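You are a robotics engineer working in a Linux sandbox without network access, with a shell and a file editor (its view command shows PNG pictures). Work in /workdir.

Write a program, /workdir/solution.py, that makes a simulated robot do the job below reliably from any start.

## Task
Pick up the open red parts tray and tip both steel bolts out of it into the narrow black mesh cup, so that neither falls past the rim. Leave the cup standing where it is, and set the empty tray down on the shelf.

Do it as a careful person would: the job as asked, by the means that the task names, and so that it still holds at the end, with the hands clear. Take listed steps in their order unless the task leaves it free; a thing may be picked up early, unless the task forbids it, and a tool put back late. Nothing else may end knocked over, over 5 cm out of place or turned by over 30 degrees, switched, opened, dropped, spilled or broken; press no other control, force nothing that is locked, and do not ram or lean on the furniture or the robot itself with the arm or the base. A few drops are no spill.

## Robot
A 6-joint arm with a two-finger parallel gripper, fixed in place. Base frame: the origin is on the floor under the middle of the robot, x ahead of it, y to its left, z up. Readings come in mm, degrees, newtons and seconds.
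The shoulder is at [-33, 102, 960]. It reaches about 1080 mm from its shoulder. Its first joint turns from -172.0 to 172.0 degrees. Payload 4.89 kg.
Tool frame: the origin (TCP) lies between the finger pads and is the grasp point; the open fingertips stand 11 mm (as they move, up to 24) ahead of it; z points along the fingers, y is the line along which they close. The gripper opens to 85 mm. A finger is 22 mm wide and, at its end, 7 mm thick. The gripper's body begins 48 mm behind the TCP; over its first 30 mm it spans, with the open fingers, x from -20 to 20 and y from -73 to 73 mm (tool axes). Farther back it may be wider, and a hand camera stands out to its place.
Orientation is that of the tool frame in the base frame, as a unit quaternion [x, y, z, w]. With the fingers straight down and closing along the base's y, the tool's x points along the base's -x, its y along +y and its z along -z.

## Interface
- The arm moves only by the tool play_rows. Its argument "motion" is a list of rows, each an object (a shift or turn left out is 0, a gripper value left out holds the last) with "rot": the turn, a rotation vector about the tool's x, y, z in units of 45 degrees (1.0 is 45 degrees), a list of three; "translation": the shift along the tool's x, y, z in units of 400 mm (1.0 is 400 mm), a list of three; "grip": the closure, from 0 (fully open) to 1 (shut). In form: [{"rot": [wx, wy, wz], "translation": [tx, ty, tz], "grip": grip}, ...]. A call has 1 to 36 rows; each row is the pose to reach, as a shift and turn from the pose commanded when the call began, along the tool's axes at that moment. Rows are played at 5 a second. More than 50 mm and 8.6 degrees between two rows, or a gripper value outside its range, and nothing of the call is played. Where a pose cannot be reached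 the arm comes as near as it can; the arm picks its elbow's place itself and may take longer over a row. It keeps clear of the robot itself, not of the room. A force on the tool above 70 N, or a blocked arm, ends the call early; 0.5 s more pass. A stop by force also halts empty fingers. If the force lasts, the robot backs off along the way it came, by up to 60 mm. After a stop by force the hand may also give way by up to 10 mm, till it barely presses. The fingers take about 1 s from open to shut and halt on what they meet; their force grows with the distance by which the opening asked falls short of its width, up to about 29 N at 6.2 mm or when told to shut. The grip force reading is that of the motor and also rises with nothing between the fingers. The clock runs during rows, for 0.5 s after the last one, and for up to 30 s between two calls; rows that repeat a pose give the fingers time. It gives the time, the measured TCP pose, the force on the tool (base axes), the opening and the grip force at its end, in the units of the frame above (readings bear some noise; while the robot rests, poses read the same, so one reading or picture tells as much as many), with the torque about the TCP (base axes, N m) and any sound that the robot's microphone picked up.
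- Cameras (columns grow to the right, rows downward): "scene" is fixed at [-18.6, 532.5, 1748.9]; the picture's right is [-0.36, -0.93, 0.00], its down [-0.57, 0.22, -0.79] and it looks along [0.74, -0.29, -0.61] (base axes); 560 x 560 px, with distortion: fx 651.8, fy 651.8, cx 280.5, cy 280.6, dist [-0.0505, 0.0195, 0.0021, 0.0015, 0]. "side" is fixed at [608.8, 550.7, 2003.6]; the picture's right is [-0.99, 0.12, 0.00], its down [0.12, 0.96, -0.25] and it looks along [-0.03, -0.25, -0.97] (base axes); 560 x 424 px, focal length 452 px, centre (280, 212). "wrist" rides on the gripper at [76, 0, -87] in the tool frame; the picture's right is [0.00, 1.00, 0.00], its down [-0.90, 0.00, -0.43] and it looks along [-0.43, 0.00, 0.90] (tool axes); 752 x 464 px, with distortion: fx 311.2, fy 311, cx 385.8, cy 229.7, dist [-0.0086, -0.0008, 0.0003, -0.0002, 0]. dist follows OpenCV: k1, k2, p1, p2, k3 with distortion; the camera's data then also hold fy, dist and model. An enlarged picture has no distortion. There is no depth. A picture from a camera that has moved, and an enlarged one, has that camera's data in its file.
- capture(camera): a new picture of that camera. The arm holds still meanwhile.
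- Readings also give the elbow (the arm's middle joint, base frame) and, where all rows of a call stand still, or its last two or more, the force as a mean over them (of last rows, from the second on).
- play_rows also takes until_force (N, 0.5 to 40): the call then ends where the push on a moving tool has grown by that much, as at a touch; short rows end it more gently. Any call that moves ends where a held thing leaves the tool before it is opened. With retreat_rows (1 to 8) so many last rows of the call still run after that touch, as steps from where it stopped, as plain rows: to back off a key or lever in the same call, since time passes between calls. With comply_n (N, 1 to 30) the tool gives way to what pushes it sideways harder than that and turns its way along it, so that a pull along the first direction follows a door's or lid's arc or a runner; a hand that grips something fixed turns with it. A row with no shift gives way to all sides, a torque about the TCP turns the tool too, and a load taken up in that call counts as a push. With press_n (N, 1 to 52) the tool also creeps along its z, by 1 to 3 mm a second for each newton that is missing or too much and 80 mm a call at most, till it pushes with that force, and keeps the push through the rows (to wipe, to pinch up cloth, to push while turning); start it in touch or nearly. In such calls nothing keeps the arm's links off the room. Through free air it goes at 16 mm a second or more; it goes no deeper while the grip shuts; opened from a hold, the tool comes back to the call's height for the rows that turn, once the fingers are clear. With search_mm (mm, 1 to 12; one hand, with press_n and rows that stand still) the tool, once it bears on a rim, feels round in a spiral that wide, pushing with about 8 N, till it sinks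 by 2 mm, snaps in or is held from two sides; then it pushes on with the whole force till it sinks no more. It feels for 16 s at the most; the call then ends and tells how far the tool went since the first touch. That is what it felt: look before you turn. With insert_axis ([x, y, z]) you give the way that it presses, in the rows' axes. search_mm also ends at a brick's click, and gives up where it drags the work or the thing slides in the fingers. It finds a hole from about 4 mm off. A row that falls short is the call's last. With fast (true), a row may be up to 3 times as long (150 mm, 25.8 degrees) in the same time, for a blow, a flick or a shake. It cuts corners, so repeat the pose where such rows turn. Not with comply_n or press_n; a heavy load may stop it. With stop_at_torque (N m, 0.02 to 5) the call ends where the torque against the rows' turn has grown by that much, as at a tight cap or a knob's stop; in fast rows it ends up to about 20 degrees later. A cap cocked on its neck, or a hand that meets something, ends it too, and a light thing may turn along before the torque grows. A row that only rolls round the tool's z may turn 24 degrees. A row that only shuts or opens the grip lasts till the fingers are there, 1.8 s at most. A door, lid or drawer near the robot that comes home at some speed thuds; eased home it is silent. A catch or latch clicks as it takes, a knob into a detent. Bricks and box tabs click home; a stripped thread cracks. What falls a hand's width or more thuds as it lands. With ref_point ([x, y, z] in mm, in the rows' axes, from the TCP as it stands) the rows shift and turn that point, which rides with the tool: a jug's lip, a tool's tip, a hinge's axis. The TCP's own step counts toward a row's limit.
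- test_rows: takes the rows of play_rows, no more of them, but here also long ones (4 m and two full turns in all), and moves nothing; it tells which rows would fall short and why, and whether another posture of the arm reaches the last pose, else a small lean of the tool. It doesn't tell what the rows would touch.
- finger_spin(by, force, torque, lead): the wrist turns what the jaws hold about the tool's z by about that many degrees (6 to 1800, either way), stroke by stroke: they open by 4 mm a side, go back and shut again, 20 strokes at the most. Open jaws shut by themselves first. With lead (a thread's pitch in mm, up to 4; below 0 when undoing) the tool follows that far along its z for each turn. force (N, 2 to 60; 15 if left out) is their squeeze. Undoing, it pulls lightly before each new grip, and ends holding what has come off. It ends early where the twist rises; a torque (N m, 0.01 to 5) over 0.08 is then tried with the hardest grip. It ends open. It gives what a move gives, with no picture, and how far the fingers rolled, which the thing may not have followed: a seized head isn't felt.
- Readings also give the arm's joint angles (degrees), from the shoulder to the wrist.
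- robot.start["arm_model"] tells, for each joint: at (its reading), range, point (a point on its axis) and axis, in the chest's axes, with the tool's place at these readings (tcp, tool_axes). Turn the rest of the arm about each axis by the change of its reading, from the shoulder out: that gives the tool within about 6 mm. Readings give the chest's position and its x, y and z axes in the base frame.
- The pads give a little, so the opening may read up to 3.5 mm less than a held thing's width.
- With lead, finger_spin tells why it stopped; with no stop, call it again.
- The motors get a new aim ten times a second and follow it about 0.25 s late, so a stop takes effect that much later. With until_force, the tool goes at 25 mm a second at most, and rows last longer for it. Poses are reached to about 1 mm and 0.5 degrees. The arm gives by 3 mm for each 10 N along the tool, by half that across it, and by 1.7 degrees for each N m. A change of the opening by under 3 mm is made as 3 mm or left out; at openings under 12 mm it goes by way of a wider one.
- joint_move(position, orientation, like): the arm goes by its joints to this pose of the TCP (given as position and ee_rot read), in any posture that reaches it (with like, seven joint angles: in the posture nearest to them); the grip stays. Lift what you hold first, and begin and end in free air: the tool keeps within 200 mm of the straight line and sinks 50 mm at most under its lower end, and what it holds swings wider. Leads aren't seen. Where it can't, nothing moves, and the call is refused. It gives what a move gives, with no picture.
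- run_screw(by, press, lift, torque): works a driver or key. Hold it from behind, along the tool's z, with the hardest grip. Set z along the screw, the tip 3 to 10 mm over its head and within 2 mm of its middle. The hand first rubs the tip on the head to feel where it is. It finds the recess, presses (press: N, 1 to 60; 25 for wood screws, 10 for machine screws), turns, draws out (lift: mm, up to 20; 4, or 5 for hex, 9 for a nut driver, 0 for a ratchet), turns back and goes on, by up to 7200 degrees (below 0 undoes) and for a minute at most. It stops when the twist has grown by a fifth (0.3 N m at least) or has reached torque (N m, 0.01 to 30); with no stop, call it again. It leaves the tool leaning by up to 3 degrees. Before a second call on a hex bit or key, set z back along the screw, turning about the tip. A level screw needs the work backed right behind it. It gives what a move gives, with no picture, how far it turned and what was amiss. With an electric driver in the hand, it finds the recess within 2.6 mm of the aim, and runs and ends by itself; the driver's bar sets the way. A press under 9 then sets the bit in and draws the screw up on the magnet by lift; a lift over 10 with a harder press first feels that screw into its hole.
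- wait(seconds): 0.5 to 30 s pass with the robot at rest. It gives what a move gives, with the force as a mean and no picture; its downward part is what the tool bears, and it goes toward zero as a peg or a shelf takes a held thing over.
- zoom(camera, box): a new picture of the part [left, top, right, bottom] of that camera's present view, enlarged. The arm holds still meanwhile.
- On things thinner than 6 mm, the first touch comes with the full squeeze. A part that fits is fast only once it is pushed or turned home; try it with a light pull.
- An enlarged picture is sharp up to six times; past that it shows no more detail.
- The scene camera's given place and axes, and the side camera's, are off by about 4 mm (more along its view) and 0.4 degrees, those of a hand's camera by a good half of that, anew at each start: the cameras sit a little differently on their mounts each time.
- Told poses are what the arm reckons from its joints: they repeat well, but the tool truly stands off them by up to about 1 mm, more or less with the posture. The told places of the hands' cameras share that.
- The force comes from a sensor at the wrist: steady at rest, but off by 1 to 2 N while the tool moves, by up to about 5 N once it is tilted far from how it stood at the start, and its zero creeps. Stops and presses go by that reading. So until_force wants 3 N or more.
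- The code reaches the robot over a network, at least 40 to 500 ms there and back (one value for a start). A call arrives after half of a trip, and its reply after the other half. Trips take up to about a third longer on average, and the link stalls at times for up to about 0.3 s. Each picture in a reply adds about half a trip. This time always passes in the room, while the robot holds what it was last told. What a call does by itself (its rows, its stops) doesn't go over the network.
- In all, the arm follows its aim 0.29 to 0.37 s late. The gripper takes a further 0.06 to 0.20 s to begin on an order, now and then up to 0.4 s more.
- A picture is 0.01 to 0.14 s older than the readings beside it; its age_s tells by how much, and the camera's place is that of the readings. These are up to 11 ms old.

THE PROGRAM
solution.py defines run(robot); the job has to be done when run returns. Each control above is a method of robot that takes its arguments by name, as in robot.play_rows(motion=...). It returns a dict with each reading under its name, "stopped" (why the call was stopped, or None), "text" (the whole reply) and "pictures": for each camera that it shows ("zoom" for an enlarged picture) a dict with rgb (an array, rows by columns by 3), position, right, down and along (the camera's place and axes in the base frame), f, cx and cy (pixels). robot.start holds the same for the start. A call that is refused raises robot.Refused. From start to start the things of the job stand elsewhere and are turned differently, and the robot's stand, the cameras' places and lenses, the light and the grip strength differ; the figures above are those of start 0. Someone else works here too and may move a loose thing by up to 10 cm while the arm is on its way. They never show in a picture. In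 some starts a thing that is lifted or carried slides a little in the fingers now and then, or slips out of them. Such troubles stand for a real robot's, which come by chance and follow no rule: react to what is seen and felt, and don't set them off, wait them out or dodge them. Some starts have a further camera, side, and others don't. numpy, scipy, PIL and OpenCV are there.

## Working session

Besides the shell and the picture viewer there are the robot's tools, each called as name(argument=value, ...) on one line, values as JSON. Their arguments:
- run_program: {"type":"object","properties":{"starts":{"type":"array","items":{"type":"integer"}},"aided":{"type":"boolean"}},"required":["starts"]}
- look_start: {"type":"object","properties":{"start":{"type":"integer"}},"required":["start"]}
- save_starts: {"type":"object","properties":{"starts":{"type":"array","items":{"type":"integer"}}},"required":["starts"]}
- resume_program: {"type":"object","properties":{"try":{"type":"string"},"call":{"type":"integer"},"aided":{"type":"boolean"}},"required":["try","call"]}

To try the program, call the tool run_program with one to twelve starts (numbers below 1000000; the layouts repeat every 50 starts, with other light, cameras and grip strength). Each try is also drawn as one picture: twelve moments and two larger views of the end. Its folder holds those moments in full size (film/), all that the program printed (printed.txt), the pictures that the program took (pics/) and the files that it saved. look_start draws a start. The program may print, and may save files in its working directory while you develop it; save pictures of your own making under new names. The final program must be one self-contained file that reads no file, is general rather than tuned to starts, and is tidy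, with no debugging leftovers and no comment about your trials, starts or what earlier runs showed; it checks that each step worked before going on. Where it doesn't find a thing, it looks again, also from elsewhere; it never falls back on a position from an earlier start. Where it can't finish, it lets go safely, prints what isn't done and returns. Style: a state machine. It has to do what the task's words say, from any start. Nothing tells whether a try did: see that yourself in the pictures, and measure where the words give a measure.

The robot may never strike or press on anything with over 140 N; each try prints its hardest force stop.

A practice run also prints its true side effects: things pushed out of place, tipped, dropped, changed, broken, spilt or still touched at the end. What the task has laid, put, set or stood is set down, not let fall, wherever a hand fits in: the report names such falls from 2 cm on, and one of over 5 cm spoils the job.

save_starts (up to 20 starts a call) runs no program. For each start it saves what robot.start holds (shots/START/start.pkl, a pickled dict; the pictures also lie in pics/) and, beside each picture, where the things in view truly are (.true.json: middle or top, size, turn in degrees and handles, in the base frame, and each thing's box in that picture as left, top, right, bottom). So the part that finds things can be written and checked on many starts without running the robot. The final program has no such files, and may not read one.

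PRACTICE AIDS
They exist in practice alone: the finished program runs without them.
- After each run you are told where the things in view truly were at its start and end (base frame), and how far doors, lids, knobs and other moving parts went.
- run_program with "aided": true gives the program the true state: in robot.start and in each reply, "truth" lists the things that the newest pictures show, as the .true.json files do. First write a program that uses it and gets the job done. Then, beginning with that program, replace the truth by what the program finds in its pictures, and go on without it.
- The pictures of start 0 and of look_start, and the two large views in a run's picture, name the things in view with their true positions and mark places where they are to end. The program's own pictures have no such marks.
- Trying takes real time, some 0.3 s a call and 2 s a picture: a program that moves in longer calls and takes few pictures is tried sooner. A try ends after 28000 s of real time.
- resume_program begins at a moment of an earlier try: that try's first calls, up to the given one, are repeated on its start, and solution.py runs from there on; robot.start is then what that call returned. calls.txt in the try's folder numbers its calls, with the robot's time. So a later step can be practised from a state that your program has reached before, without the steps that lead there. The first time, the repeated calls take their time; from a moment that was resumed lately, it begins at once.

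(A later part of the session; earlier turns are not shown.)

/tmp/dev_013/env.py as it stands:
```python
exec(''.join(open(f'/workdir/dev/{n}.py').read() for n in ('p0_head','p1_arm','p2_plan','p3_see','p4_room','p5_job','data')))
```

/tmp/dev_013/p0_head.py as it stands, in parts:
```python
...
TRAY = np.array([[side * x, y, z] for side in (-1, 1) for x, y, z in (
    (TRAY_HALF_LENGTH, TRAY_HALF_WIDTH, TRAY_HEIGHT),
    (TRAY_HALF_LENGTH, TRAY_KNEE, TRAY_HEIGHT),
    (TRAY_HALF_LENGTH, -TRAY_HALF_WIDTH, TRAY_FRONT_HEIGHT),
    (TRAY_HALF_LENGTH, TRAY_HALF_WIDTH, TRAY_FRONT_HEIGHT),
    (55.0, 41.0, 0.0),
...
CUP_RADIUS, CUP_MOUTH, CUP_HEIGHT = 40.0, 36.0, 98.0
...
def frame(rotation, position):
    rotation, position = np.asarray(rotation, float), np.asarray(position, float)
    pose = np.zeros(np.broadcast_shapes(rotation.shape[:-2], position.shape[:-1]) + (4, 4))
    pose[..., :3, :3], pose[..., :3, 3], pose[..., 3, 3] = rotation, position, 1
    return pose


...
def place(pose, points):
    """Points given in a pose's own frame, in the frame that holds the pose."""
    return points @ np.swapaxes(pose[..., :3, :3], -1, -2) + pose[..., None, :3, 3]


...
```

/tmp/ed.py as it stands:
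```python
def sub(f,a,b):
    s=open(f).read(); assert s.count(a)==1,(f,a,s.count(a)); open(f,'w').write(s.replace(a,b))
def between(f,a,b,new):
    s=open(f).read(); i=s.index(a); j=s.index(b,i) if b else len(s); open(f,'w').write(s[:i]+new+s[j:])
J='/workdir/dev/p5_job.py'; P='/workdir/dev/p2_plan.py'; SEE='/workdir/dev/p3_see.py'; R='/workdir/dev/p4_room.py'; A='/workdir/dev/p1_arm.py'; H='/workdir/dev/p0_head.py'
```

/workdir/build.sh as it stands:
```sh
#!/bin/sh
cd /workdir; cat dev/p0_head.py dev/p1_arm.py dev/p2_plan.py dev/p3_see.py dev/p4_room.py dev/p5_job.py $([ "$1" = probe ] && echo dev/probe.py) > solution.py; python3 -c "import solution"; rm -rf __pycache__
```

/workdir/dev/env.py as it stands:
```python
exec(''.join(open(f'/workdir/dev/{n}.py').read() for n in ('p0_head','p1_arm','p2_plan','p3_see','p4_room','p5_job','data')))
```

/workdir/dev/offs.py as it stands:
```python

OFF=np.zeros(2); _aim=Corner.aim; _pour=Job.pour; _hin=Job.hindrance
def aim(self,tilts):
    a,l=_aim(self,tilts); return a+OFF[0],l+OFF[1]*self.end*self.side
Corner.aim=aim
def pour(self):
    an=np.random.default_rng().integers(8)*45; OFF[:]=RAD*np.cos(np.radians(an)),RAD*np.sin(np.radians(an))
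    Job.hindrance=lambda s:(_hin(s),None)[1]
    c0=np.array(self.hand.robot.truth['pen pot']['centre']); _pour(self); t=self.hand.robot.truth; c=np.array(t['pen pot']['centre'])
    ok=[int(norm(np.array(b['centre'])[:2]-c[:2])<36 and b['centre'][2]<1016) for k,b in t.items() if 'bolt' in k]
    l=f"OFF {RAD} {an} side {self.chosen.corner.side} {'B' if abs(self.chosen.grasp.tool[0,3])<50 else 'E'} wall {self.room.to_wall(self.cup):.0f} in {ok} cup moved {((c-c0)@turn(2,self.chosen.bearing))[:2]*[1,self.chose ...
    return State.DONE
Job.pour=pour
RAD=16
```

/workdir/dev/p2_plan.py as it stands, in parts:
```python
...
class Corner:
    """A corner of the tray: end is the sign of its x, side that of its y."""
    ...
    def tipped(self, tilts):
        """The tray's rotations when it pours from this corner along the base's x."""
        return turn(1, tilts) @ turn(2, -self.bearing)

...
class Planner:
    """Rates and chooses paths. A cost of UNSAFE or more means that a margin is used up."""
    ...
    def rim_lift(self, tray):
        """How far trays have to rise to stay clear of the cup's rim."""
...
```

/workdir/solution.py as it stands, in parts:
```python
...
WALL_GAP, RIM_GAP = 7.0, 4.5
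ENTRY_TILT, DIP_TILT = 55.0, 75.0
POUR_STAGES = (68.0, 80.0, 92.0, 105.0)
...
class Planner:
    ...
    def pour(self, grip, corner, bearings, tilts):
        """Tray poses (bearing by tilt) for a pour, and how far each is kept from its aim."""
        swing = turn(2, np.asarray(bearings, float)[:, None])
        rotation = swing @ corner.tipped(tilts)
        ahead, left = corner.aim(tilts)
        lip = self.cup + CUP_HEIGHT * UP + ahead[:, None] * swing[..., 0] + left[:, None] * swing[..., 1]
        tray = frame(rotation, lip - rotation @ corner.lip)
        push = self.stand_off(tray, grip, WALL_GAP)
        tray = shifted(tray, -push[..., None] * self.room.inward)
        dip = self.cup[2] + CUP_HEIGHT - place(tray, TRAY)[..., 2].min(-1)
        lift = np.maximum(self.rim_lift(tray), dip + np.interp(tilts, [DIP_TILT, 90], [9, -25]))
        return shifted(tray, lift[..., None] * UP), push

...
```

run_program(starts=[101,102,103,104,105,109,110,111,113,115,117,119], aided=true)

```text
start 101: the program ran to its end; ended at 96 s after 39 calls; force stops 0; side effects: red tray tipped; red tray is still touched; picture: runs/016_start101/film.png
truly, at the start (base frame, mm): red parts tray middle [714.0, 323.0, 944.0], turned 51.0 degrees; pen pot middle [771.0, 204.0, 967.0], turned 6.0 degrees; medium hex bolt middle [713.0, 324.0, 929.0], turned 48.0 degrees; short hex bolt middle [739.0, 345.0, 929.0], turned -135.0 degrees
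truly, at the end (base frame, mm): red parts tray middle [754.0, 235.0, 1093.0], turned -25.0 degrees; pen pot middle [769.0, 202.0, 967.0], turned 5.0 degrees; medium hex bolt middle [783.0, 205.0, 929.0], turned -156.0 degrees; short hex bolt middle [757.0, 197.0, 929.0], turned 1.0 degrees; hand wheel middle [559.0, 219.0, 835.0], turned to 0.0 degrees (shut 0.0, open 360.0); pliers middle [1006.0, 157.0, 926.0], turned -45.0 degrees; rivet set box middle [602.0, 607.0, 1018.0], turned -45.0 degrees
truly, parts that move: bit case snap lid turns from 0 (shut) to 100 (open) degrees: -0 at the start, -0 to -0 on the way, -0 at the end; hand wheel turns from 0 (shut) to 360 (open) degrees: 0 at the start, 0 to 0 on the way, 0 at the end
plan 0.3 1 -1 b270 at[-56.2   6. ] z[-0.  -0.5 -0.9] cam0.5
OFF 16 0 side -1 E wall 211 in [1, 1] cup moved [2. 2.]

start 102: the program ran to its end; ended at 85 s after 40 calls; force stops 0; side effects: red tray tipped; red tray is still touched; picture: runs/016_start102/film.png
truly, at the start (base frame, mm): red parts tray middle [628.0, 369.0, 944.0], turned 7.0 degrees; pen pot middle [827.0, 183.0, 967.0], turned 137.0 degrees; medium hex bolt middle [628.0, 371.0, 929.0], turned 4.0 degrees; short hex bolt middle [661.0, 368.0, 929.0], turned -180.0 degrees
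truly, at the end (base frame, mm): red parts tray middle [877.0, 112.0, 1094.0], turned 0.0 degrees; pen pot middle [824.0, 183.0, 967.0], turned 138.0 degrees; medium hex bolt middle [825.0, 196.0, 929.0], turned 97.0 degrees; short hex bolt middle [839.0, 172.0, 929.0], turned -72.0 degrees; pliers middle [1006.0, 157.0, 926.0], turned -45.0 degrees; tape measure middle [1060.0, 0.0, 951.0], turned -45.0 degrees; tape measure middle [1152.0, -92.0, 951.0], turned -45.0 degrees
truly, parts that move: bit case snap lid turns from 0 (shut) to 100 (open) degrees: -0 at the start, -0 to -0 on the way, -0 at the end; hand wheel turns from 0 (shut) to 360 (open) degrees: 0 at the start, 0 to 0 on the way, 0 at the end
plan 0.1 -1 1 b120 at[56.2  7. ] z[ 0.   0.8 -0.6] cam0.8
OFF 16 180 side 1 E wall 190 in [1, 1] cup moved [ 1.5 -2.6]

start 103: the program ran to its end; ended at 92 s after 39 calls; force stops 0; side effects: red tray tipped; tray bolt on the floor; red tray is still touched; picture: runs/016_start103/film.png
truly, at the start (base frame, mm): red parts tray middle [679.0, 444.0, 944.0], turned 161.0 degrees; pen pot middle [737.0, 294.0, 967.0], turned 110.0 degrees; medium hex bolt middle [678.0, 443.0, 929.0], turned 158.0 degrees; short hex bolt middle [649.0, 460.0, 929.0], turned -25.0 degrees
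truly, at the end (base frame, mm): red parts tray middle [758.0, 330.0, 1094.0], turned 16.0 degrees; pen pot middle [746.0, 293.0, 967.0], turned 120.0 degrees; medium hex bolt middle [845.0, 195.0, 12.0], turned 57.0 degrees; short hex bolt middle [737.0, 298.0, 929.0], turned 3.0 degrees; hand wheel middle [594.0, 255.0, 835.0], turned to 0.0 degrees (shut 0.0, open 360.0); rivet set box middle [637.0, 642.0, 1018.0], turned -45.0 degrees; pliers middle [1042.0, 192.0, 926.0], turned -45.0 degrees; short hammer middle [494.0, 553.0, 935.0], turned -45.0 degrees; bit case snap lid middle [530.0, 650.0, 969.0], turned to -0.0 degrees (shut 0.0, open 100.0); red bit case middle [531.0, 652.0, 941.0], turned -45.0 degrees
truly, parts that move: bit case snap lid turns from 0 (shut) to 100 (open) degrees: -0 at the start, -0 to -0 on the way, -0 at the end; hand wheel turns from 0 (shut) to 360 (open) degrees: 0 at the start, 0 to 0 on the way, 0 at the end
plan 0.9 -1 -1 b260 at[ 0.  41.1] z[-0.5  0.  -0.9] cam0.5
OFF 16 315 side -1 B wall 214 in [0, 1] cup moved [-0.6  9. ]

start 104: the program ran to its end; ended at 84 s after 42 calls; force stops 0; side effects: red tray tipped; red tray is still touched; picture: runs/016_start104/film.png
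truly, at the start (base frame, mm): red parts tray middle [660.0, 402.0, 944.0], turned -86.0 degrees; pen pot middle [968.0, 153.0, 967.0], turned 48.0 degrees; medium hex bolt middle [662.0, 402.0, 929.0], turned -89.0 degrees; short hex bolt middle [658.0, 368.0, 929.0], turned 87.0 degrees
truly, at the end (base frame, mm): red parts tray middle [985.0, 116.0, 1095.0], turned -125.0 degrees; pen pot middle [968.0, 152.0, 967.0], turned 49.0 degrees; medium hex bolt middle [968.0, 152.0, 929.0], turned -164.0 degrees; short hex bolt middle [880.0, 234.0, 925.0], turned 78.0 degrees; pliers middle [1077.0, 157.0, 926.0], turned -45.0 degrees; tape measure middle [1131.0, 0.0, 951.0], turned -45.0 degrees; tape measure middle [1223.0, -92.0, 951.0], turned -45.0 degrees
truly, parts that move: bit case snap lid turns from 0 (shut) to 100 (open) degrees: -0 at the start, -0 to -0 on the way, -0 at the end; hand wheel turns from 0 (shut) to 360 (open) degrees: 0 at the start, 0 to 0 on the way, 0 at the end
plan 0.3 -1 -1 b120 at[ 0.  41.1] z[-0.8  0.  -0.6] cam0.8
OFF 16 315 side -1 B wall 166 in [1, 0] cup moved [-0.9  0.5]

start 105: the program ran to its end; ended at 105 s after 41 calls; force stops 0; side effects: red tray tipped; red tray is still touched; picture: runs/016_start105/film.png
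truly, at the start (base frame, mm): red parts tray middle [565.0, 491.0, 944.0], turned -136.0 degrees; pen pot middle [660.0, 342.0, 967.0], turned -167.0 degrees; medium hex bolt middle [566.0, 490.0, 929.0], turned -139.0 degrees; short hex bolt middle [538.0, 472.0, 929.0], turned 37.0 degrees
truly, at the end (base frame, mm): red parts tray middle [616.0, 377.0, 1095.0], turned 179.0 degrees; pen pot middle [663.0, 334.0, 967.0], turned -168.0 degrees; medium hex bolt middle [658.0, 328.0, 929.0], turned 168.0 degrees; short hex bolt middle [593.0, 207.0, 726.0], turned 52.0 degrees; rivet set box middle [566.0, 643.0, 1018.0], turned -45.0 degrees; hand wheel middle [523.0, 255.0, 835.0], turned to 0.0 degrees (shut 0.0, open 360.0); short hammer middle [423.0, 553.0, 935.0], turned -45.0 degrees; bit case snap lid middle [459.0, 650.0, 969.0], turned to -0.0 degrees (shut 0.0, open 100.0); red bit case middle [460.0, 652.0, 941.0], turned -45.0 degrees
truly, parts that move: bit case snap lid turns from 0 (shut) to 100 (open) degrees: -0 at the start, -0 to -0 on the way, -0 at the end; hand wheel turns from 0 (shut) to 360 (open) degrees: 0 at the start, 0 to 0 on the way, 0 at the end
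plan 0.2 -1 1 b300 at[56.2 10.5] z[ 0.   0.3 -1. ] cam0.3
OFF 16 45 side 1 E wall 192 in [1, 0] cup moved [8.4 1.4]

start 109: the program ran to its end; ended at 86 s after 42 calls; force stops 0; side effects: red tray tipped; red tray is still touched; picture: runs/016_start109/film.png
truly, at the start (base frame, mm): red parts tray middle [665.0, 362.0, 944.0], turned -113.0 degrees; pen pot middle [853.0, 133.0, 967.0], turned 55.0 degrees; medium hex bolt middle [667.0, 361.0, 929.0], turned -116.0 degrees; short hex bolt middle [647.0, 333.0, 929.0], turned 60.0 degrees
truly, at the end (base frame, mm): red parts tray middle [860.0, 73.0, 1093.0], turned -134.0 degrees; pen pot middle [845.0, 131.0, 967.0], turned 61.0 degrees; medium hex bolt middle [852.0, 116.0, 929.0], turned -64.0 degrees; short hex bolt middle [856.0, 131.0, 929.0], turned -64.0 degrees; pliers middle [1006.0, 157.0, 926.0], turned -45.0 degrees; tape measure middle [1060.0, 0.0, 951.0], turned -45.0 degrees; tape measure middle [1152.0, -92.0, 951.0], turned -45.0 degrees
truly, parts that move: bit case snap lid turns from 0 (shut) to 100 (open) degrees: -0 at the start, -0 to -0 on the way, -0 at the end; hand wheel turns from 0 (shut) to 360 (open) degrees: 0 at the start, 0 to 0 on the way, 0 at the end
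plan 0.3 -1 -1 b110 at[ 0.  41.1] z[-0.8  0.  -0.6] cam0.8
OFF 16 225 side -1 B wall 212 in [1, 1] cup moved [0.9 8.2]

start 110: the program ran to its end; ended at 76 s after 40 calls; force stops 0; side effects: red tray tipped; red tray is still touched; picture: runs/016_start110/film.png
truly, at the start (base frame, mm): red parts tray middle [626.0, 427.0, 944.0], turned -173.0 degrees; pen pot middle [790.0, 242.0, 967.0], turned -15.0 degrees; medium hex bolt middle [626.0, 425.0, 929.0], turned -176.0 degrees; short hex bolt middle [592.0, 428.0, 929.0], turned 0.0 degrees
truly, at the end (base frame, mm): red parts tray middle [840.0, 207.0, 1094.0], turned -155.0 degrees; pen pot middle [790.0, 244.0, 967.0], turned -15.0 degrees; medium hex bolt middle [788.0, 226.0, 929.0], turned 113.0 degrees; short hex bolt middle [800.0, 244.0, 929.0], turned 104.0 degrees; pliers middle [971.0, 192.0, 926.0], turned -45.0 degrees; tape measure middle [1025.0, 36.0, 951.0], turned -45.0 degrees; tape measure middle [1117.0, -56.0, 951.0], turned -45.0 degrees
truly, parts that move: bit case snap lid turns from 0 (shut) to 100 (open) degrees: -0 at the start, -0 to -0 on the way, -0 at the end; hand wheel turns from 0 (shut) to 360 (open) degrees: 0 at the start, 0 to 0 on the way, 0 at the end
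plan 0.0 1 -1 b140 at[-56.2   2. ] z[-0.  -0.8 -0.6] cam0.8
OFF 16 225 side -1 E wall 170 in [1, 1] cup moved [1.3 1.5]

start 111: the program ran to its end; ended at 77 s after 40 calls; force stops 0; side effects: red tray tipped; red tray is still touched; picture: runs/016_start111/film.png
truly, at the start (base frame, mm): red parts tray middle [695.0, 404.0, 944.0], turned -99.0 degrees; pen pot middle [905.0, 289.0, 967.0], turned 152.0 degrees; medium hex bolt middle [696.0, 404.0, 929.0], turned -102.0 degrees; short hex bolt middle [685.0, 372.0, 929.0], turned 75.0 degrees
truly, at the end (base frame, mm): red parts tray middle [923.0, 230.0, 1095.0], turned -104.0 degrees; pen pot middle [904.0, 287.0, 967.0], turned 158.0 degrees; medium hex bolt middle [903.0, 284.0, 929.0], turned 51.0 degrees; short hex bolt middle [916.0, 289.0, 934.0], turned -17.0 degrees; pliers middle [1006.0, 157.0, 926.0], turned -45.0 degrees; tape measure middle [1060.0, 0.0, 951.0], turned -45.0 degrees; tape measure middle [1152.0, -92.0, 951.0], turned -45.0 degrees
truly, parts that move: bit case snap lid turns from 0 (shut) to 100 (open) degrees: -0 at the start, -0 to -0 on the way, -0 at the end; hand wheel turns from 0 (shut) to 360 (open) degrees: 0 at the start, 0 to 0 on the way, 0 at the end
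plan 0.9 -1 -1 b140 at[ 0.  41.1] z[-0.8  0.  -0.6] cam0.8
OFF 16 90 side -1 B wall 58 in [1, 1] cup moved [-0.5  2.2]

start 113: the program ran to its end; ended at 90 s after 39 calls; force stops 0; side effects: red tray tipped; red tray is still touched; picture: runs/016_start113/film.png
truly, at the start (base frame, mm): red parts tray middle [666.0, 445.0, 944.0], turned 73.0 degrees; pen pot middle [750.0, 301.0, 967.0], turned 94.0 degrees; medium hex bolt middle [665.0, 446.0, 929.0], turned 70.0 degrees; short hex bolt middle [681.0, 476.0, 929.0], turned -114.0 degrees
truly, at the end (base frame, mm): red parts tray middle [728.0, 354.0, 1097.0], turned -29.0 degrees; pen pot middle [750.0, 299.0, 967.0], turned 95.0 degrees; medium hex bolt middle [748.0, 284.0, 929.0], turned -84.0 degrees; short hex bolt middle [754.0, 319.0, 929.0], turned -74.0 degrees; rivet set box middle [637.0, 642.0, 1018.0], turned -45.0 degrees; hand wheel middle [594.0, 255.0, 835.0], turned to 0.0 degrees (shut 0.0, open 360.0); short hammer middle [494.0, 553.0, 935.0], turned -45.0 degrees; bit case snap lid middle [530.0, 650.0, 969.0], turned to -0.0 degrees (shut 0.0, open 100.0); red bit case middle [531.0, 652.0, 941.0], turned -45.0 degrees; pliers middle [1042.0, 192.0, 926.0], turned -45.0 degrees
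truly, parts that move: bit case snap lid turns from 0 (shut) to 100 (open) degrees: -0 at the start, -0 to -0 on the way, -0 at the end; hand wheel turns from 0 (shut) to 360 (open) degrees: 0 at the start, 0 to 0 on the way, 0 at the end
plan 0.6 -1 1 b270 at[56.2  9. ] z[ 0.   0.5 -0.9] cam0.5
OFF 16 45 side 1 E wall 208 in [1, 1] cup moved [ 2. -0.]

start 115: the program ran to its end; ended at 78 s after 38 calls; force stops 0; side effects: red tray tipped; red tray is still touched; picture: runs/016_start115/film.png
truly, at the start (base frame, mm): red parts tray middle [659.0, 400.0, 944.0], turned -13.0 degrees; pen pot middle [828.0, 352.0, 967.0], turned 173.0 degrees; medium hex bolt middle [659.0, 402.0, 929.0], turned -16.0 degrees; short hex bolt middle [690.0, 388.0, 929.0], turned 161.0 degrees
truly, at the end (base frame, mm): red parts tray middle [878.0, 334.0, 1095.0], turned 40.0 degrees; pen pot middle [829.0, 350.0, 967.0], turned 175.0 degrees; medium hex bolt middle [840.0, 344.0, 929.0], turned 149.0 degrees; short hex bolt middle [824.0, 370.0, 945.0], turned -179.0 degrees; pliers middle [1077.0, 157.0, 926.0], turned -45.0 degrees; rivet set box middle [673.0, 607.0, 1018.0], turned -45.0 degrees; hand wheel middle [629.0, 219.0, 835.0], turned to 0.0 degrees (shut 0.0, open 360.0); bit case snap lid middle [565.0, 615.0, 969.0], turned to -0.0 degrees (shut 0.0, open 100.0)
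truly, parts that move: bit case snap lid turns from 0 (shut) to 100 (open) degrees: -0 at the start, -0 to -0 on the way, -0 at the end; hand wheel turns from 0 (shut) to 360 (open) degrees: 0 at the start, 0 to 0 on the way, 0 at the end
plan 0.3 -1 1 b160 at[56.2  7. ] z[ 0.   0.8 -0.6] cam0.8
OFF 16 45 side 1 E wall 114 in [1, 1] cup moved [-1.6 -1.5]

start 117: the program ran to its end; ended at 83 s after 40 calls; force stops 0; side effects: red tray tipped; red tray is still touched; picture: runs/016_start117/film.png
truly, at the start (base frame, mm): red parts tray middle [629.0, 367.0, 944.0], turned -65.0 degrees; pen pot middle [791.0, 305.0, 967.0], turned 113.0 degrees; medium hex bolt middle [630.0, 368.0, 929.0], turned -68.0 degrees; short hex bolt middle [638.0, 335.0, 929.0], turned 108.0 degrees
truly, at the end (base frame, mm): red parts tray middle [802.0, 260.0, 1093.0], turned -104.0 degrees; pen pot middle [791.0, 303.0, 967.0], turned 113.0 degrees; medium hex bolt middle [721.0, 383.0, 925.0], turned 163.0 degrees; short hex bolt middle [808.0, 295.0, 929.0], turned 8.0 degrees; pliers middle [1042.0, 121.0, 926.0], turned -45.0 degrees; rivet set box middle [637.0, 572.0, 1018.0], turned -45.0 degrees; hand wheel middle [594.0, 184.0, 835.0], turned to 0.0 degrees (shut 0.0, open 360.0); bit case snap lid middle [530.0, 580.0, 969.0], turned to -0.0 degrees (shut 0.0, open 100.0)
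truly, parts that move: bit case snap lid turns from 0 (shut) to 100 (open) degrees: -0 at the start, -0 to -0 on the way, -0 at the end; hand wheel turns from 0 (shut) to 360 (open) degrees: 0 at the start, 0 to 0 on the way, 0 at the end
plan 1.7 -1 -1 b140 at[ 0.  41.1] z[-0.8  0.  -0.6] cam0.8
OFF 16 45 side -1 B wall 125 in [0, 1] cup moved [-1.3  1.5]

start 119: the program ran to its end; ended at 83 s after 39 calls; force stops 0; side effects: red tray tipped; red tray is still touched; picture: runs/016_start119/film.png
truly, at the start (base frame, mm): red parts tray middle [691.0, 467.0, 944.0], turned -42.0 degrees; pen pot middle [907.0, 243.0, 967.0], turned 42.0 degrees; medium hex bolt middle [692.0, 468.0, 929.0], turned -45.0 degrees; short hex bolt middle [712.0, 441.0, 929.0], turned 132.0 degrees
truly, at the end (base frame, mm): red parts tray middle [949.0, 176.0, 1092.0], turned 0.0 degrees; pen pot middle [908.0, 246.0, 967.0], turned 41.0 degrees; medium hex bolt middle [899.0, 244.0, 929.0], turned -81.0 degrees; short hex bolt middle [912.0, 228.0, 929.0], turned 115.0 degrees; pliers middle [1077.0, 157.0, 926.0], turned -45.0 degrees; tape measure middle [1131.0, 0.0, 951.0], turned -45.0 degrees; tape measure middle [1223.0, -92.0, 951.0], turned -45.0 degrees
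truly, parts that move: bit case snap lid turns from 0 (shut) to 100 (open) degrees: -0 at the start, -0 to -0 on the way, -0 at the end; hand wheel turns from 0 (shut) to 360 (open) degrees: 0 at the start, 0 to 0 on the way, 0 at the end
plan 0.2 -1 1 b120 at[56.2  7. ] z[ 0.   0.8 -0.6] cam0.8
OFF 16 225 side 1 E wall 137 in [1, 1] cup moved [2.1 2.4]
```

```bash
cd /workdir; which gcc cc g++ clang tcc; python3 -c "import numba" 2>&1 | tail -1; python3 - <<'E'
exec(open('/workdir/dev/env.py').read())
pl=Planner(None,None,np.zeros(3)); tilts=np.array([55,62,68,74,80,86,92,98,105,112,120.])
print(tilts)
for side in (-1,1):
  c=Corner(1,side)
  for ahead in (-6,-12,-18,-24):
    R=c.tipped(tilts); tray=frame(R,np.array([ahead,0,CUP_HEIGHT])-R@c.lip)
    print(side,ahead,pl.rim_lift(tray).round())
  print('now',(CUP_HEIGHT-place(tray,TRAY)[...,2].min(-1)+np.interp(tilts,[75,90],[9,-25])).round())
E
```

```text
ModuleNotFoundError: No module named 'numba'
[ 55.  62.  68.  74.  80.  86.  92.  98. 105. 112. 120.]
-1 -6 [17. 16. 15. 12.  8.  5.  2. -1. -5. -9. -4.]
-1 -12 [ 20.  18.  14.  11.   8.   6.   3.   1.  -2.  -6. -10.]
-1 -18 [19. 16. 13. 10.  8.  6.  4.  2. -0. -2. -5.]
-1 -24 [16. 13. 11.  9.  7.  6.  5.  3.  2.  1. -1.]
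now [ 24.  20.  17.  14.  -0. -16. -25. -25. -25. -25. -25.]
1 -6 [ 28.  23.  19.  15.  11.   8.   5.   1.  -2.  -6. -11.]
1 -12 [25. 21. 17. 14. 11.  8.  5.  3.  0. -3. -7.]
1 -18 [22. 18. 15. 13. 10.  8.  6.  4.  2. -0. -3.]
1 -24 [19. 16. 13. 11.  9.  7.  6.  5.  3.  2.  0.]
now [ 37.  31.  26.  21.   4. -14. -25. -25. -25. -25. -25.]which: no gcc in (/usr/local/sbin:/usr/local/bin:/usr/sbin:/usr/bin:/sbin:/bin)
which: no cc in (/usr/local/sbin:/usr/local/bin:/usr/sbin:/usr/bin:/sbin:/bin)
which: no g++ in (/usr/local/sbin:/usr/local/bin:/usr/sbin:/usr/bin:/sbin:/bin)
which: no clang in (/usr/local/sbin:/usr/local/bin:/usr/sbin:/usr/bin:/sbin:/bin)
which: no tcc in (/usr/local/sbin:/usr/local/bin:/usr/sbin:/usr/bin:/sbin:/bin)
```

```bash
cd /workdir; python3 - <<'E'
exec(open('/tmp/ed.py').read())
sub(P,'ENTRY_TILT, DIP_TILT = 55.0, 75.0','ENTRY_TILT = 55.0')
sub(P,'''        lift = np.maximum(self.rim_lift(tray), dip + np.interp(tilts, [DIP_TILT, 90], [9, -25]))''','''        deepest = np.interp(tilts, [ENTRY_TILT, 90], [-9, 25])
        lift = np.maximum(self.rim_lift(tray), dip - deepest)''')
O='/workdir/dev/offs.py'
sub(O,"an=np.random.default_rng().integers(8)*45; OFF[:]=RAD*np.cos(np.radians(an)),RAD*np.sin(np.radians(an))","OFF[:]=CH[np.random.default_rng().integers(len(CH))]")
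sub(O,"OFF {RAD} {an}","OFF {OFF}")
sub(O,"RAD=16","CH=[(-22,0),(-11,17),(-11,-17)]")
E
./build.sh probe; cat dev/offs.py >> solution.py; python3 -c "import solution"; rm -rf __pycache__
```

```text
(no output)
```

run_program(starts=[151,152,153,154,155,159,160,161,163,165,167,169], aided=true)

```text
start 151: the program ran to its end; ended at 92 s after 39 calls; force stops 0; side effects: red tray tipped; red tray is still touched; picture: runs/017_start151/film.png
truly, at the start (base frame, mm): red parts tray middle [714.0, 323.0, 944.0], turned 51.0 degrees; pen pot middle [771.0, 204.0, 967.0], turned 6.0 degrees; medium hex bolt middle [713.0, 324.0, 929.0], turned 48.0 degrees; short hex bolt middle [739.0, 345.0, 929.0], turned -135.0 degrees
truly, at the end (base frame, mm): red parts tray middle [737.0, 263.0, 1095.0], turned -25.0 degrees; pen pot middle [769.0, 201.0, 967.0], turned 7.0 degrees; medium hex bolt middle [777.0, 194.0, 929.0], turned 126.0 degrees; short hex bolt middle [780.0, 215.0, 934.0], turned -145.0 degrees; hand wheel middle [559.0, 219.0, 835.0], turned to 0.0 degrees (shut 0.0, open 360.0); rivet set box middle [602.0, 607.0, 1018.0], turned -45.0 degrees; pliers middle [1006.0, 157.0, 926.0], turned -45.0 degrees; short hammer middle [458.0, 518.0, 935.0], turned -45.0 degrees; bit case snap lid middle [494.0, 615.0, 969.0], turned to -0.0 degrees (shut 0.0, open 100.0)
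truly, parts that move: bit case snap lid turns from 0 (shut) to 100 (open) degrees: -0 at the start, -0 to -0 on the way, -0 at the end; hand wheel turns from 0 (shut) to 360 (open) degrees: 0 at the start, 0 to 0 on the way, 0 at the end
plan 0.4 1 -1 b270 at[-56.2   6. ] z[-0.  -0.5 -0.9] cam0.5
OFF [-11.  17.] side -1 E wall 212 in [1, 1] cup moved [3. 2.]

start 152: the program ran to its end; ended at 86 s after 40 calls; force stops 0; side effects: red tray tipped; red tray is still touched; picture: runs/017_start152/film.png
truly, at the start (base frame, mm): red parts tray middle [628.0, 369.0, 944.0], turned 7.0 degrees; pen pot middle [827.0, 183.0, 967.0], turned 137.0 degrees; medium hex bolt middle [628.0, 371.0, 929.0], turned 4.0 degrees; short hex bolt middle [661.0, 368.0, 929.0], turned -180.0 degrees
truly, at the end (base frame, mm): red parts tray middle [903.0, 147.0, 1096.0], turned 11.0 degrees; pen pot middle [829.0, 192.0, 967.0], turned 134.0 degrees; medium hex bolt middle [816.0, 201.0, 929.0], turned -25.0 degrees; short hex bolt middle [837.0, 197.0, 929.0], turned -77.0 degrees; pliers middle [1006.0, 157.0, 926.0], turned -45.0 degrees; tape measure middle [1152.0, -92.0, 951.0], turned -45.0 degrees
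truly, parts that move: bit case snap lid turns from 0 (shut) to 100 (open) degrees: -0 at the start, -0 to -0 on the way, -0 at the end; hand wheel turns from 0 (shut) to 360 (open) degrees: 0 at the start, 0 to 0 on the way, 0 at the end
plan 0.1 -1 1 b130 at[56.2  7. ] z[ 0.   0.8 -0.6] cam0.8
OFF [-11.  17.] side 1 E wall 180 in [1, 1] cup moved [5.6 7.3]

start 153: the program ran to its end; ended at 150 s after 65 calls; force stops 0; side effects: red tray tipped; red tray is still touched; picture: runs/017_start153/film.png
truly, at the start (base frame, mm): red parts tray middle [679.0, 444.0, 944.0], turned 161.0 degrees; pen pot middle [737.0, 294.0, 967.0], turned 110.0 degrees; medium hex bolt middle [678.0, 443.0, 929.0], turned 158.0 degrees; short hex bolt middle [649.0, 460.0, 929.0], turned -25.0 degrees
truly, at the end (base frame, mm): red parts tray middle [764.0, 359.0, 1092.0], turned 17.0 degrees; pen pot middle [738.0, 290.0, 967.0], turned 106.0 degrees; medium hex bolt middle [732.0, 294.0, 937.0], turned 62.0 degrees; short hex bolt middle [729.0, 304.0, 929.0], turned 145.0 degrees; rivet set box middle [637.0, 642.0, 1018.0], turned -45.0 degrees; hand wheel middle [594.0, 255.0, 835.0], turned to 0.0 degrees (shut 0.0, open 360.0); bit case snap lid middle [530.0, 650.0, 969.0], turned to -0.0 degrees (shut 0.0, open 100.0); pliers middle [1042.0, 192.0, 926.0], turned -45.0 degrees; short hammer middle [494.0, 553.0, 935.0], turned -45.0 degrees; red bit case middle [531.0, 652.0, 941.0], turned -45.0 degrees
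truly, parts that move: bit case snap lid turns from 0 (shut) to 100 (open) degrees: -0 at the start, -0 to -0 on the way, -0 at the end; hand wheel turns from 0 (shut) to 360 (open) degrees: 0 at the start, 0 to 0 on the way, 0 at the end
plan 0.9 -1 -1 b260 at[ 0.  41.1] z[-0.5  0.  -0.9] cam0.5
the tray has slipped in the fingers; next: set_down
plan 0.9 -1 -1 b260 at[ 0.  41.1] z[-0.5  0.  -0.9] cam0.5
OFF [-22.   0.] side -1 B wall 221 in [1, 1] cup moved [3.8 1.7]

start 154: the program ran to its end; ended at 95 s after 41 calls; force stops 0; side effects: red tray tipped; red tray is still touched; picture: runs/017_start154/film.png
truly, at the start (base frame, mm): red parts tray middle [660.0, 402.0, 944.0], turned -86.0 degrees; pen pot middle [968.0, 154.0, 967.0], turned 48.0 degrees; medium hex bolt middle [662.0, 402.0, 929.0], turned -89.0 degrees; short hex bolt middle [657.0, 368.0, 929.0], turned 87.0 degrees
truly, at the end (base frame, mm): red parts tray middle [988.0, 84.0, 1094.0], turned -124.0 degrees; pen pot middle [965.0, 154.0, 967.0], turned 49.0 degrees; medium hex bolt middle [981.0, 155.0, 929.0], turned -13.0 degrees; short hex bolt middle [962.0, 138.0, 945.0], turned 38.0 degrees; pliers middle [1077.0, 157.0, 926.0], turned -45.0 degrees; tape measure middle [1223.0, -92.0, 951.0], turned -45.0 degrees
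truly, parts that move: bit case snap lid turns from 0 (shut) to 100 (open) degrees: -0 at the start, -0 to -0 on the way, -0 at the end; hand wheel turns from 0 (shut) to 360 (open) degrees: 0 at the start, 0 to 0 on the way, 0 at the end
plan 0.3 -1 -1 b120 at[ 0.  41.1] z[-0.8  0.  -0.6] cam0.8
OFF [-22.   0.] side -1 B wall 160 in [1, 1] cup moved [1.5 2.6]

start 155: the program ran to its end; ended at 110 s after 46 calls; force stops 0; side effects: red tray tipped; red tray is still touched; picture: runs/017_start155/film.png
truly, at the start (base frame, mm): red parts tray middle [565.0, 491.0, 944.0], turned -136.0 degrees; pen pot middle [660.0, 342.0, 967.0], turned -167.0 degrees; medium hex bolt middle [566.0, 490.0, 929.0], turned -139.0 degrees; short hex bolt middle [538.0, 472.0, 929.0], turned 37.0 degrees
truly, at the end (base frame, mm): red parts tray middle [596.0, 391.0, 1096.0], turned -180.0 degrees; pen pot middle [660.0, 336.0, 967.0], turned -166.0 degrees; medium hex bolt middle [659.0, 361.0, 947.0], turned 57.0 degrees; short hex bolt middle [650.0, 342.0, 929.0], turned 30.0 degrees; rivet set box middle [566.0, 643.0, 1018.0], turned -45.0 degrees; hand wheel middle [523.0, 255.0, 835.0], turned to 0.0 degrees (shut 0.0, open 360.0); short hammer middle [423.0, 553.0, 935.0], turned -45.0 degrees; bit case snap lid middle [459.0, 650.0, 969.0], turned to -0.0 degrees (shut 0.0, open 100.0); red bit case middle [460.0, 652.0, 941.0], turned -45.0 degrees; long measuring tape middle [318.0, 679.0, 950.0], turned 35.0 degrees
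truly, parts that move: bit case snap lid turns from 0 (shut) to 100 (open) degrees: -0 at the start, -0 to -0 on the way, -0 at the end; hand wheel turns from 0 (shut) to 360 (open) degrees: 0 at the start, 0 to 0 on the way, 0 at the end
plan 0.2 -1 1 b300 at[56.2 10.5] z[ 0.   0.3 -1. ] cam0.3
OFF [-11.  17.] side 1 E wall 195 in [1, 1] cup moved [5.2 3. ]

start 159: the program ran to its end; ended at 82 s after 42 calls; force stops 0; side effects: red tray tipped; red tray is still touched; picture: runs/017_start159/film.png
truly, at the start (base frame, mm): red parts tray middle [665.0, 361.0, 944.0], turned -114.0 degrees; pen pot middle [853.0, 133.0, 967.0], turned 55.0 degrees; medium hex bolt middle [667.0, 361.0, 929.0], turned -116.0 degrees; short hex bolt middle [647.0, 333.0, 929.0], turned 60.0 degrees
truly, at the end (base frame, mm): red parts tray middle [861.0, 63.0, 1093.0], turned -134.0 degrees; pen pot middle [848.0, 140.0, 967.0], turned 55.0 degrees; medium hex bolt middle [853.0, 158.0, 935.0], turned -102.0 degrees; short hex bolt middle [861.0, 136.0, 929.0], turned -173.0 degrees; pliers middle [1006.0, 157.0, 926.0], turned -45.0 degrees; tape measure middle [1060.0, 0.0, 951.0], turned -45.0 degrees; tape measure middle [1152.0, -92.0, 951.0], turned -45.0 degrees
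truly, parts that move: bit case snap lid turns from 0 (shut) to 100 (open) degrees: -0 at the start, -0 to -0 on the way, -0 at the end; hand wheel turns from 0 (shut) to 360 (open) degrees: 0 at the start, 0 to 0 on the way, 0 at the end
plan 0.3 -1 -1 b110 at[ 0.  41.1] z[-0.8  0.  -0.6] cam0.8
OFF [-22.   0.] side -1 B wall 204 in [1, 1] cup moved [8.3 2.3]

start 160: the program ran to its end; ended at 84 s after 42 calls; force stops 0; side effects: red tray tipped; red tray is still touched; picture: runs/017_start160/film.png
truly, at the start (base frame, mm): red parts tray middle [626.0, 427.0, 944.0], turned -173.0 degrees; pen pot middle [790.0, 242.0, 967.0], turned -15.0 degrees; medium hex bolt middle [626.0, 425.0, 929.0], turned -176.0 degrees; short hex bolt middle [592.0, 428.0, 929.0], turned 0.0 degrees
truly, at the end (base frame, mm): red parts tray middle [836.0, 204.0, 1095.0], turned -155.0 degrees; pen pot middle [788.0, 242.0, 967.0], turned -15.0 degrees; medium hex bolt middle [797.0, 242.0, 929.0], turned 73.0 degrees; short hex bolt middle [776.0, 256.0, 929.0], turned 141.0 degrees; pliers middle [971.0, 192.0, 926.0], turned -45.0 degrees; tape measure middle [1025.0, 36.0, 951.0], turned -45.0 degrees; tape measure middle [1117.0, -56.0, 951.0], turned -45.0 degrees
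truly, parts that move: bit case snap lid turns from 0 (shut) to 100 (open) degrees: -0 at the start, -0 to -0 on the way, -0 at the end; hand wheel turns from 0 (shut) to 360 (open) degrees: 0 at the start, 0 to 0 on the way, 0 at the end
plan 0.0 1 -1 b140 at[-56.2   2. ] z[-0.  -0.8 -0.6] cam0.8
OFF [-11. -17.] side -1 E wall 170 in [1, 1] cup moved [ 1.5 -1.3]

start 161: the program ran to its end; ended at 126 s after 71 calls; force stops 0; side effects: red tray tipped; red tray is still touched; picture: runs/017_start161/film.png
truly, at the start (base frame, mm): red parts tray middle [695.0, 404.0, 944.0], turned -99.0 degrees; pen pot middle [905.0, 289.0, 967.0], turned 152.0 degrees; medium hex bolt middle [696.0, 404.0, 929.0], turned -102.0 degrees; short hex bolt middle [685.0, 372.0, 929.0], turned 75.0 degrees
truly, at the end (base frame, mm): red parts tray middle [926.0, 234.0, 1092.0], turned -102.0 degrees; pen pot middle [898.0, 295.0, 967.0], turned 151.0 degrees; medium hex bolt middle [915.0, 291.0, 929.0], turned 0.0 degrees; short hex bolt middle [885.0, 318.0, 945.0], turned -35.0 degrees; pliers middle [1006.0, 157.0, 926.0], turned -45.0 degrees; tape measure middle [1060.0, 0.0, 951.0], turned -45.0 degrees; tape measure middle [1152.0, -92.0, 951.0], turned -45.0 degrees
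truly, parts that move: bit case snap lid turns from 0 (shut) to 100 (open) degrees: -0 at the start, -0 to -0 on the way, -0 at the end; hand wheel turns from 0 (shut) to 360 (open) degrees: 0 at the start, 0 to 0 on the way, 0 at the end
plan 0.9 -1 -1 b140 at[ 0.  41.1] z[-0.8  0.  -0.6] cam0.8
the tray has slipped in the fingers; next: set_down
plan 1.0 -1 -1 b140 at[ 0.  41.1] z[-0.8  0.  -0.6] cam0.8
OFF [-11.  17.] side -1 B wall 55 in [1, 1] cup moved [ 9.2 -0.1]

start 163: the program ran to its end; ended at 158 s after 65 calls; force stops 0; side effects: red tray tipped; red tray is still touched; picture: runs/017_start163/film.png
truly, at the start (base frame, mm): red parts tray middle [666.0, 446.0, 944.0], turned 73.0 degrees; pen pot middle [750.0, 301.0, 967.0], turned 94.0 degrees; medium hex bolt middle [665.0, 446.0, 929.0], turned 70.0 degrees; short hex bolt middle [681.0, 476.0, 929.0], turned -114.0 degrees
truly, at the end (base frame, mm): red parts tray middle [752.0, 354.0, 1096.0], turned -26.0 degrees; pen pot middle [752.0, 293.0, 967.0], turned 94.0 degrees; medium hex bolt middle [752.0, 276.0, 929.0], turned -102.0 degrees; short hex bolt middle [754.0, 304.0, 929.0], turned 66.0 degrees; rivet set box middle [637.0, 643.0, 1018.0], turned -45.0 degrees; hand wheel middle [594.0, 255.0, 835.0], turned to 0.0 degrees (shut 0.0, open 360.0); bit case snap lid middle [530.0, 650.0, 969.0], turned to -0.0 degrees (shut 0.0, open 100.0); short hammer middle [494.0, 553.0, 935.0], turned -45.0 degrees; red bit case middle [531.0, 652.0, 941.0], turned -45.0 degrees; pliers middle [1042.0, 192.0, 926.0], turned -45.0 degrees
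truly, parts that move: bit case snap lid turns from 0 (shut) to 100 (open) degrees: -0 at the start, -0 to -0 on the way, -0 at the end; hand wheel turns from 0 (shut) to 360 (open) degrees: 0 at the start, 0 to 0 on the way, 0 at the end
plan 0.6 1 -1 b270 at[-56.2   6. ] z[-0.  -0.5 -0.9] cam0.5
the tray has slipped in the fingers; next: set_down
plan 0.6 1 -1 b270 at[-56.2   6. ] z[-0.  -0.5 -0.9] cam0.5
OFF [-11. -17.] side -1 E wall 208 in [1, 1] cup moved [ 8. -2.]

start 165: the program ran to its end; ended at 77 s after 38 calls; force stops 0; side effects: red tray tipped; red tray is still touched; picture: runs/017_start165/film.png
truly, at the start (base frame, mm): red parts tray middle [659.0, 400.0, 944.0], turned -13.0 degrees; pen pot middle [828.0, 351.0, 967.0], turned 173.0 degrees; medium hex bolt middle [659.0, 402.0, 929.0], turned -16.0 degrees; short hex bolt middle [690.0, 388.0, 929.0], turned 161.0 degrees
truly, at the end (base frame, mm): red parts tray middle [901.0, 316.0, 1093.0], turned 40.0 degrees; pen pot middle [829.0, 358.0, 967.0], turned 170.0 degrees; medium hex bolt middle [824.0, 353.0, 929.0], turned -43.0 degrees; short hex bolt middle [839.0, 353.0, 929.0], turned 132.0 degrees; pliers middle [1077.0, 157.0, 926.0], turned -45.0 degrees; rivet set box middle [673.0, 607.0, 1018.0], turned -45.0 degrees; hand wheel middle [629.0, 219.0, 835.0], turned to 0.0 degrees (shut 0.0, open 360.0)
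truly, parts that move: bit case snap lid turns from 0 (shut) to 100 (open) degrees: -0 at the start, -0 to -0 on the way, -0 at the end; hand wheel turns from 0 (shut) to 360 (open) degrees: 0 at the start, 0 to 0 on the way, 0 at the end
plan 0.3 -1 1 b160 at[56.2  7. ] z[ 0.   0.8 -0.6] cam0.8
OFF [-22.   0.] side 1 E wall 111 in [1, 1] cup moved [1.5 6.9]

start 167: the program ran to its end; ended at 80 s after 40 calls; force stops 0; side effects: red tray tipped; red tray is still touched; picture: runs/017_start167/film.png
truly, at the start (base frame, mm): red parts tray middle [628.0, 367.0, 944.0], turned -65.0 degrees; pen pot middle [791.0, 305.0, 967.0], turned 113.0 degrees; medium hex bolt middle [630.0, 368.0, 929.0], turned -68.0 degrees; short hex bolt middle [638.0, 335.0, 929.0], turned 108.0 degrees; short hammer middle [494.0, 482.0, 935.0], turned -45.0 degrees; long measuring tape middle [388.0, 609.0, 950.0], turned 35.0 degrees
truly, at the end (base frame, mm): red parts tray middle [815.0, 241.0, 1094.0], turned -105.0 degrees; pen pot middle [789.0, 304.0, 967.0], turned 113.0 degrees; medium hex bolt middle [799.0, 307.0, 929.0], turned -36.0 degrees; short hex bolt middle [678.0, 344.0, 925.0], turned -128.0 degrees; pliers middle [1042.0, 122.0, 926.0], turned -45.0 degrees; rivet set box middle [637.0, 572.0, 1018.0], turned -45.0 degrees; hand wheel middle [594.0, 184.0, 835.0], turned to 0.0 degrees (shut 0.0, open 360.0); tape measure middle [1096.0, -35.0, 951.0], turned -45.0 degrees
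truly, parts that move: bit case snap lid turns from 0 (shut) to 100 (open) degrees: -0 at the start, -0 to -0 on the way, -0 at the end; hand wheel turns from 0 (shut) to 360 (open) degrees: 0 at the start, 0 to 0 on the way, 0 at the end
plan 1.6 -1 -1 b140 at[ 0.  41.1] z[-0.8  0.  -0.6] cam0.8
OFF [-11.  17.] side -1 B wall 125 in [1, 0] cup moved [0.9 2.1]

start 169: the program ran to its end; ended at 77 s after 39 calls; force stops 0; side effects: red tray tipped; red tray is still touched; picture: runs/017_start169/film.png
truly, at the start (base frame, mm): red parts tray middle [691.0, 468.0, 944.0], turned -42.0 degrees; pen pot middle [907.0, 243.0, 967.0], turned 42.0 degrees; medium hex bolt middle [692.0, 469.0, 929.0], turned -45.0 degrees; short hex bolt middle [712.0, 442.0, 929.0], turned 132.0 degrees
truly, at the end (base frame, mm): red parts tray middle [966.0, 185.0, 1094.0], turned 0.0 degrees; pen pot middle [902.0, 243.0, 967.0], turned 47.0 degrees; medium hex bolt middle [916.0, 249.0, 940.0], turned -28.0 degrees; short hex bolt middle [905.0, 233.0, 929.0], turned 98.0 degrees; pliers middle [1077.0, 157.0, 926.0], turned -45.0 degrees; tape measure middle [1131.0, 0.0, 951.0], turned -45.0 degrees; tape measure middle [1223.0, -92.0, 951.0], turned -45.0 degrees
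truly, parts that move: bit case snap lid turns from 0 (shut) to 100 (open) degrees: -0 at the start, -0 to -0 on the way, -0 at the end; hand wheel turns from 0 (shut) to 360 (open) degrees: 0 at the start, 0 to 0 on the way, 0 at the end
plan 0.3 -1 1 b120 at[56.2  7. ] z[ 0.   0.8 -0.6] cam0.8
OFF [-11.  17.] side 1 E wall 143 in [1, 1] cup moved [ 2.5 -4.3]
```

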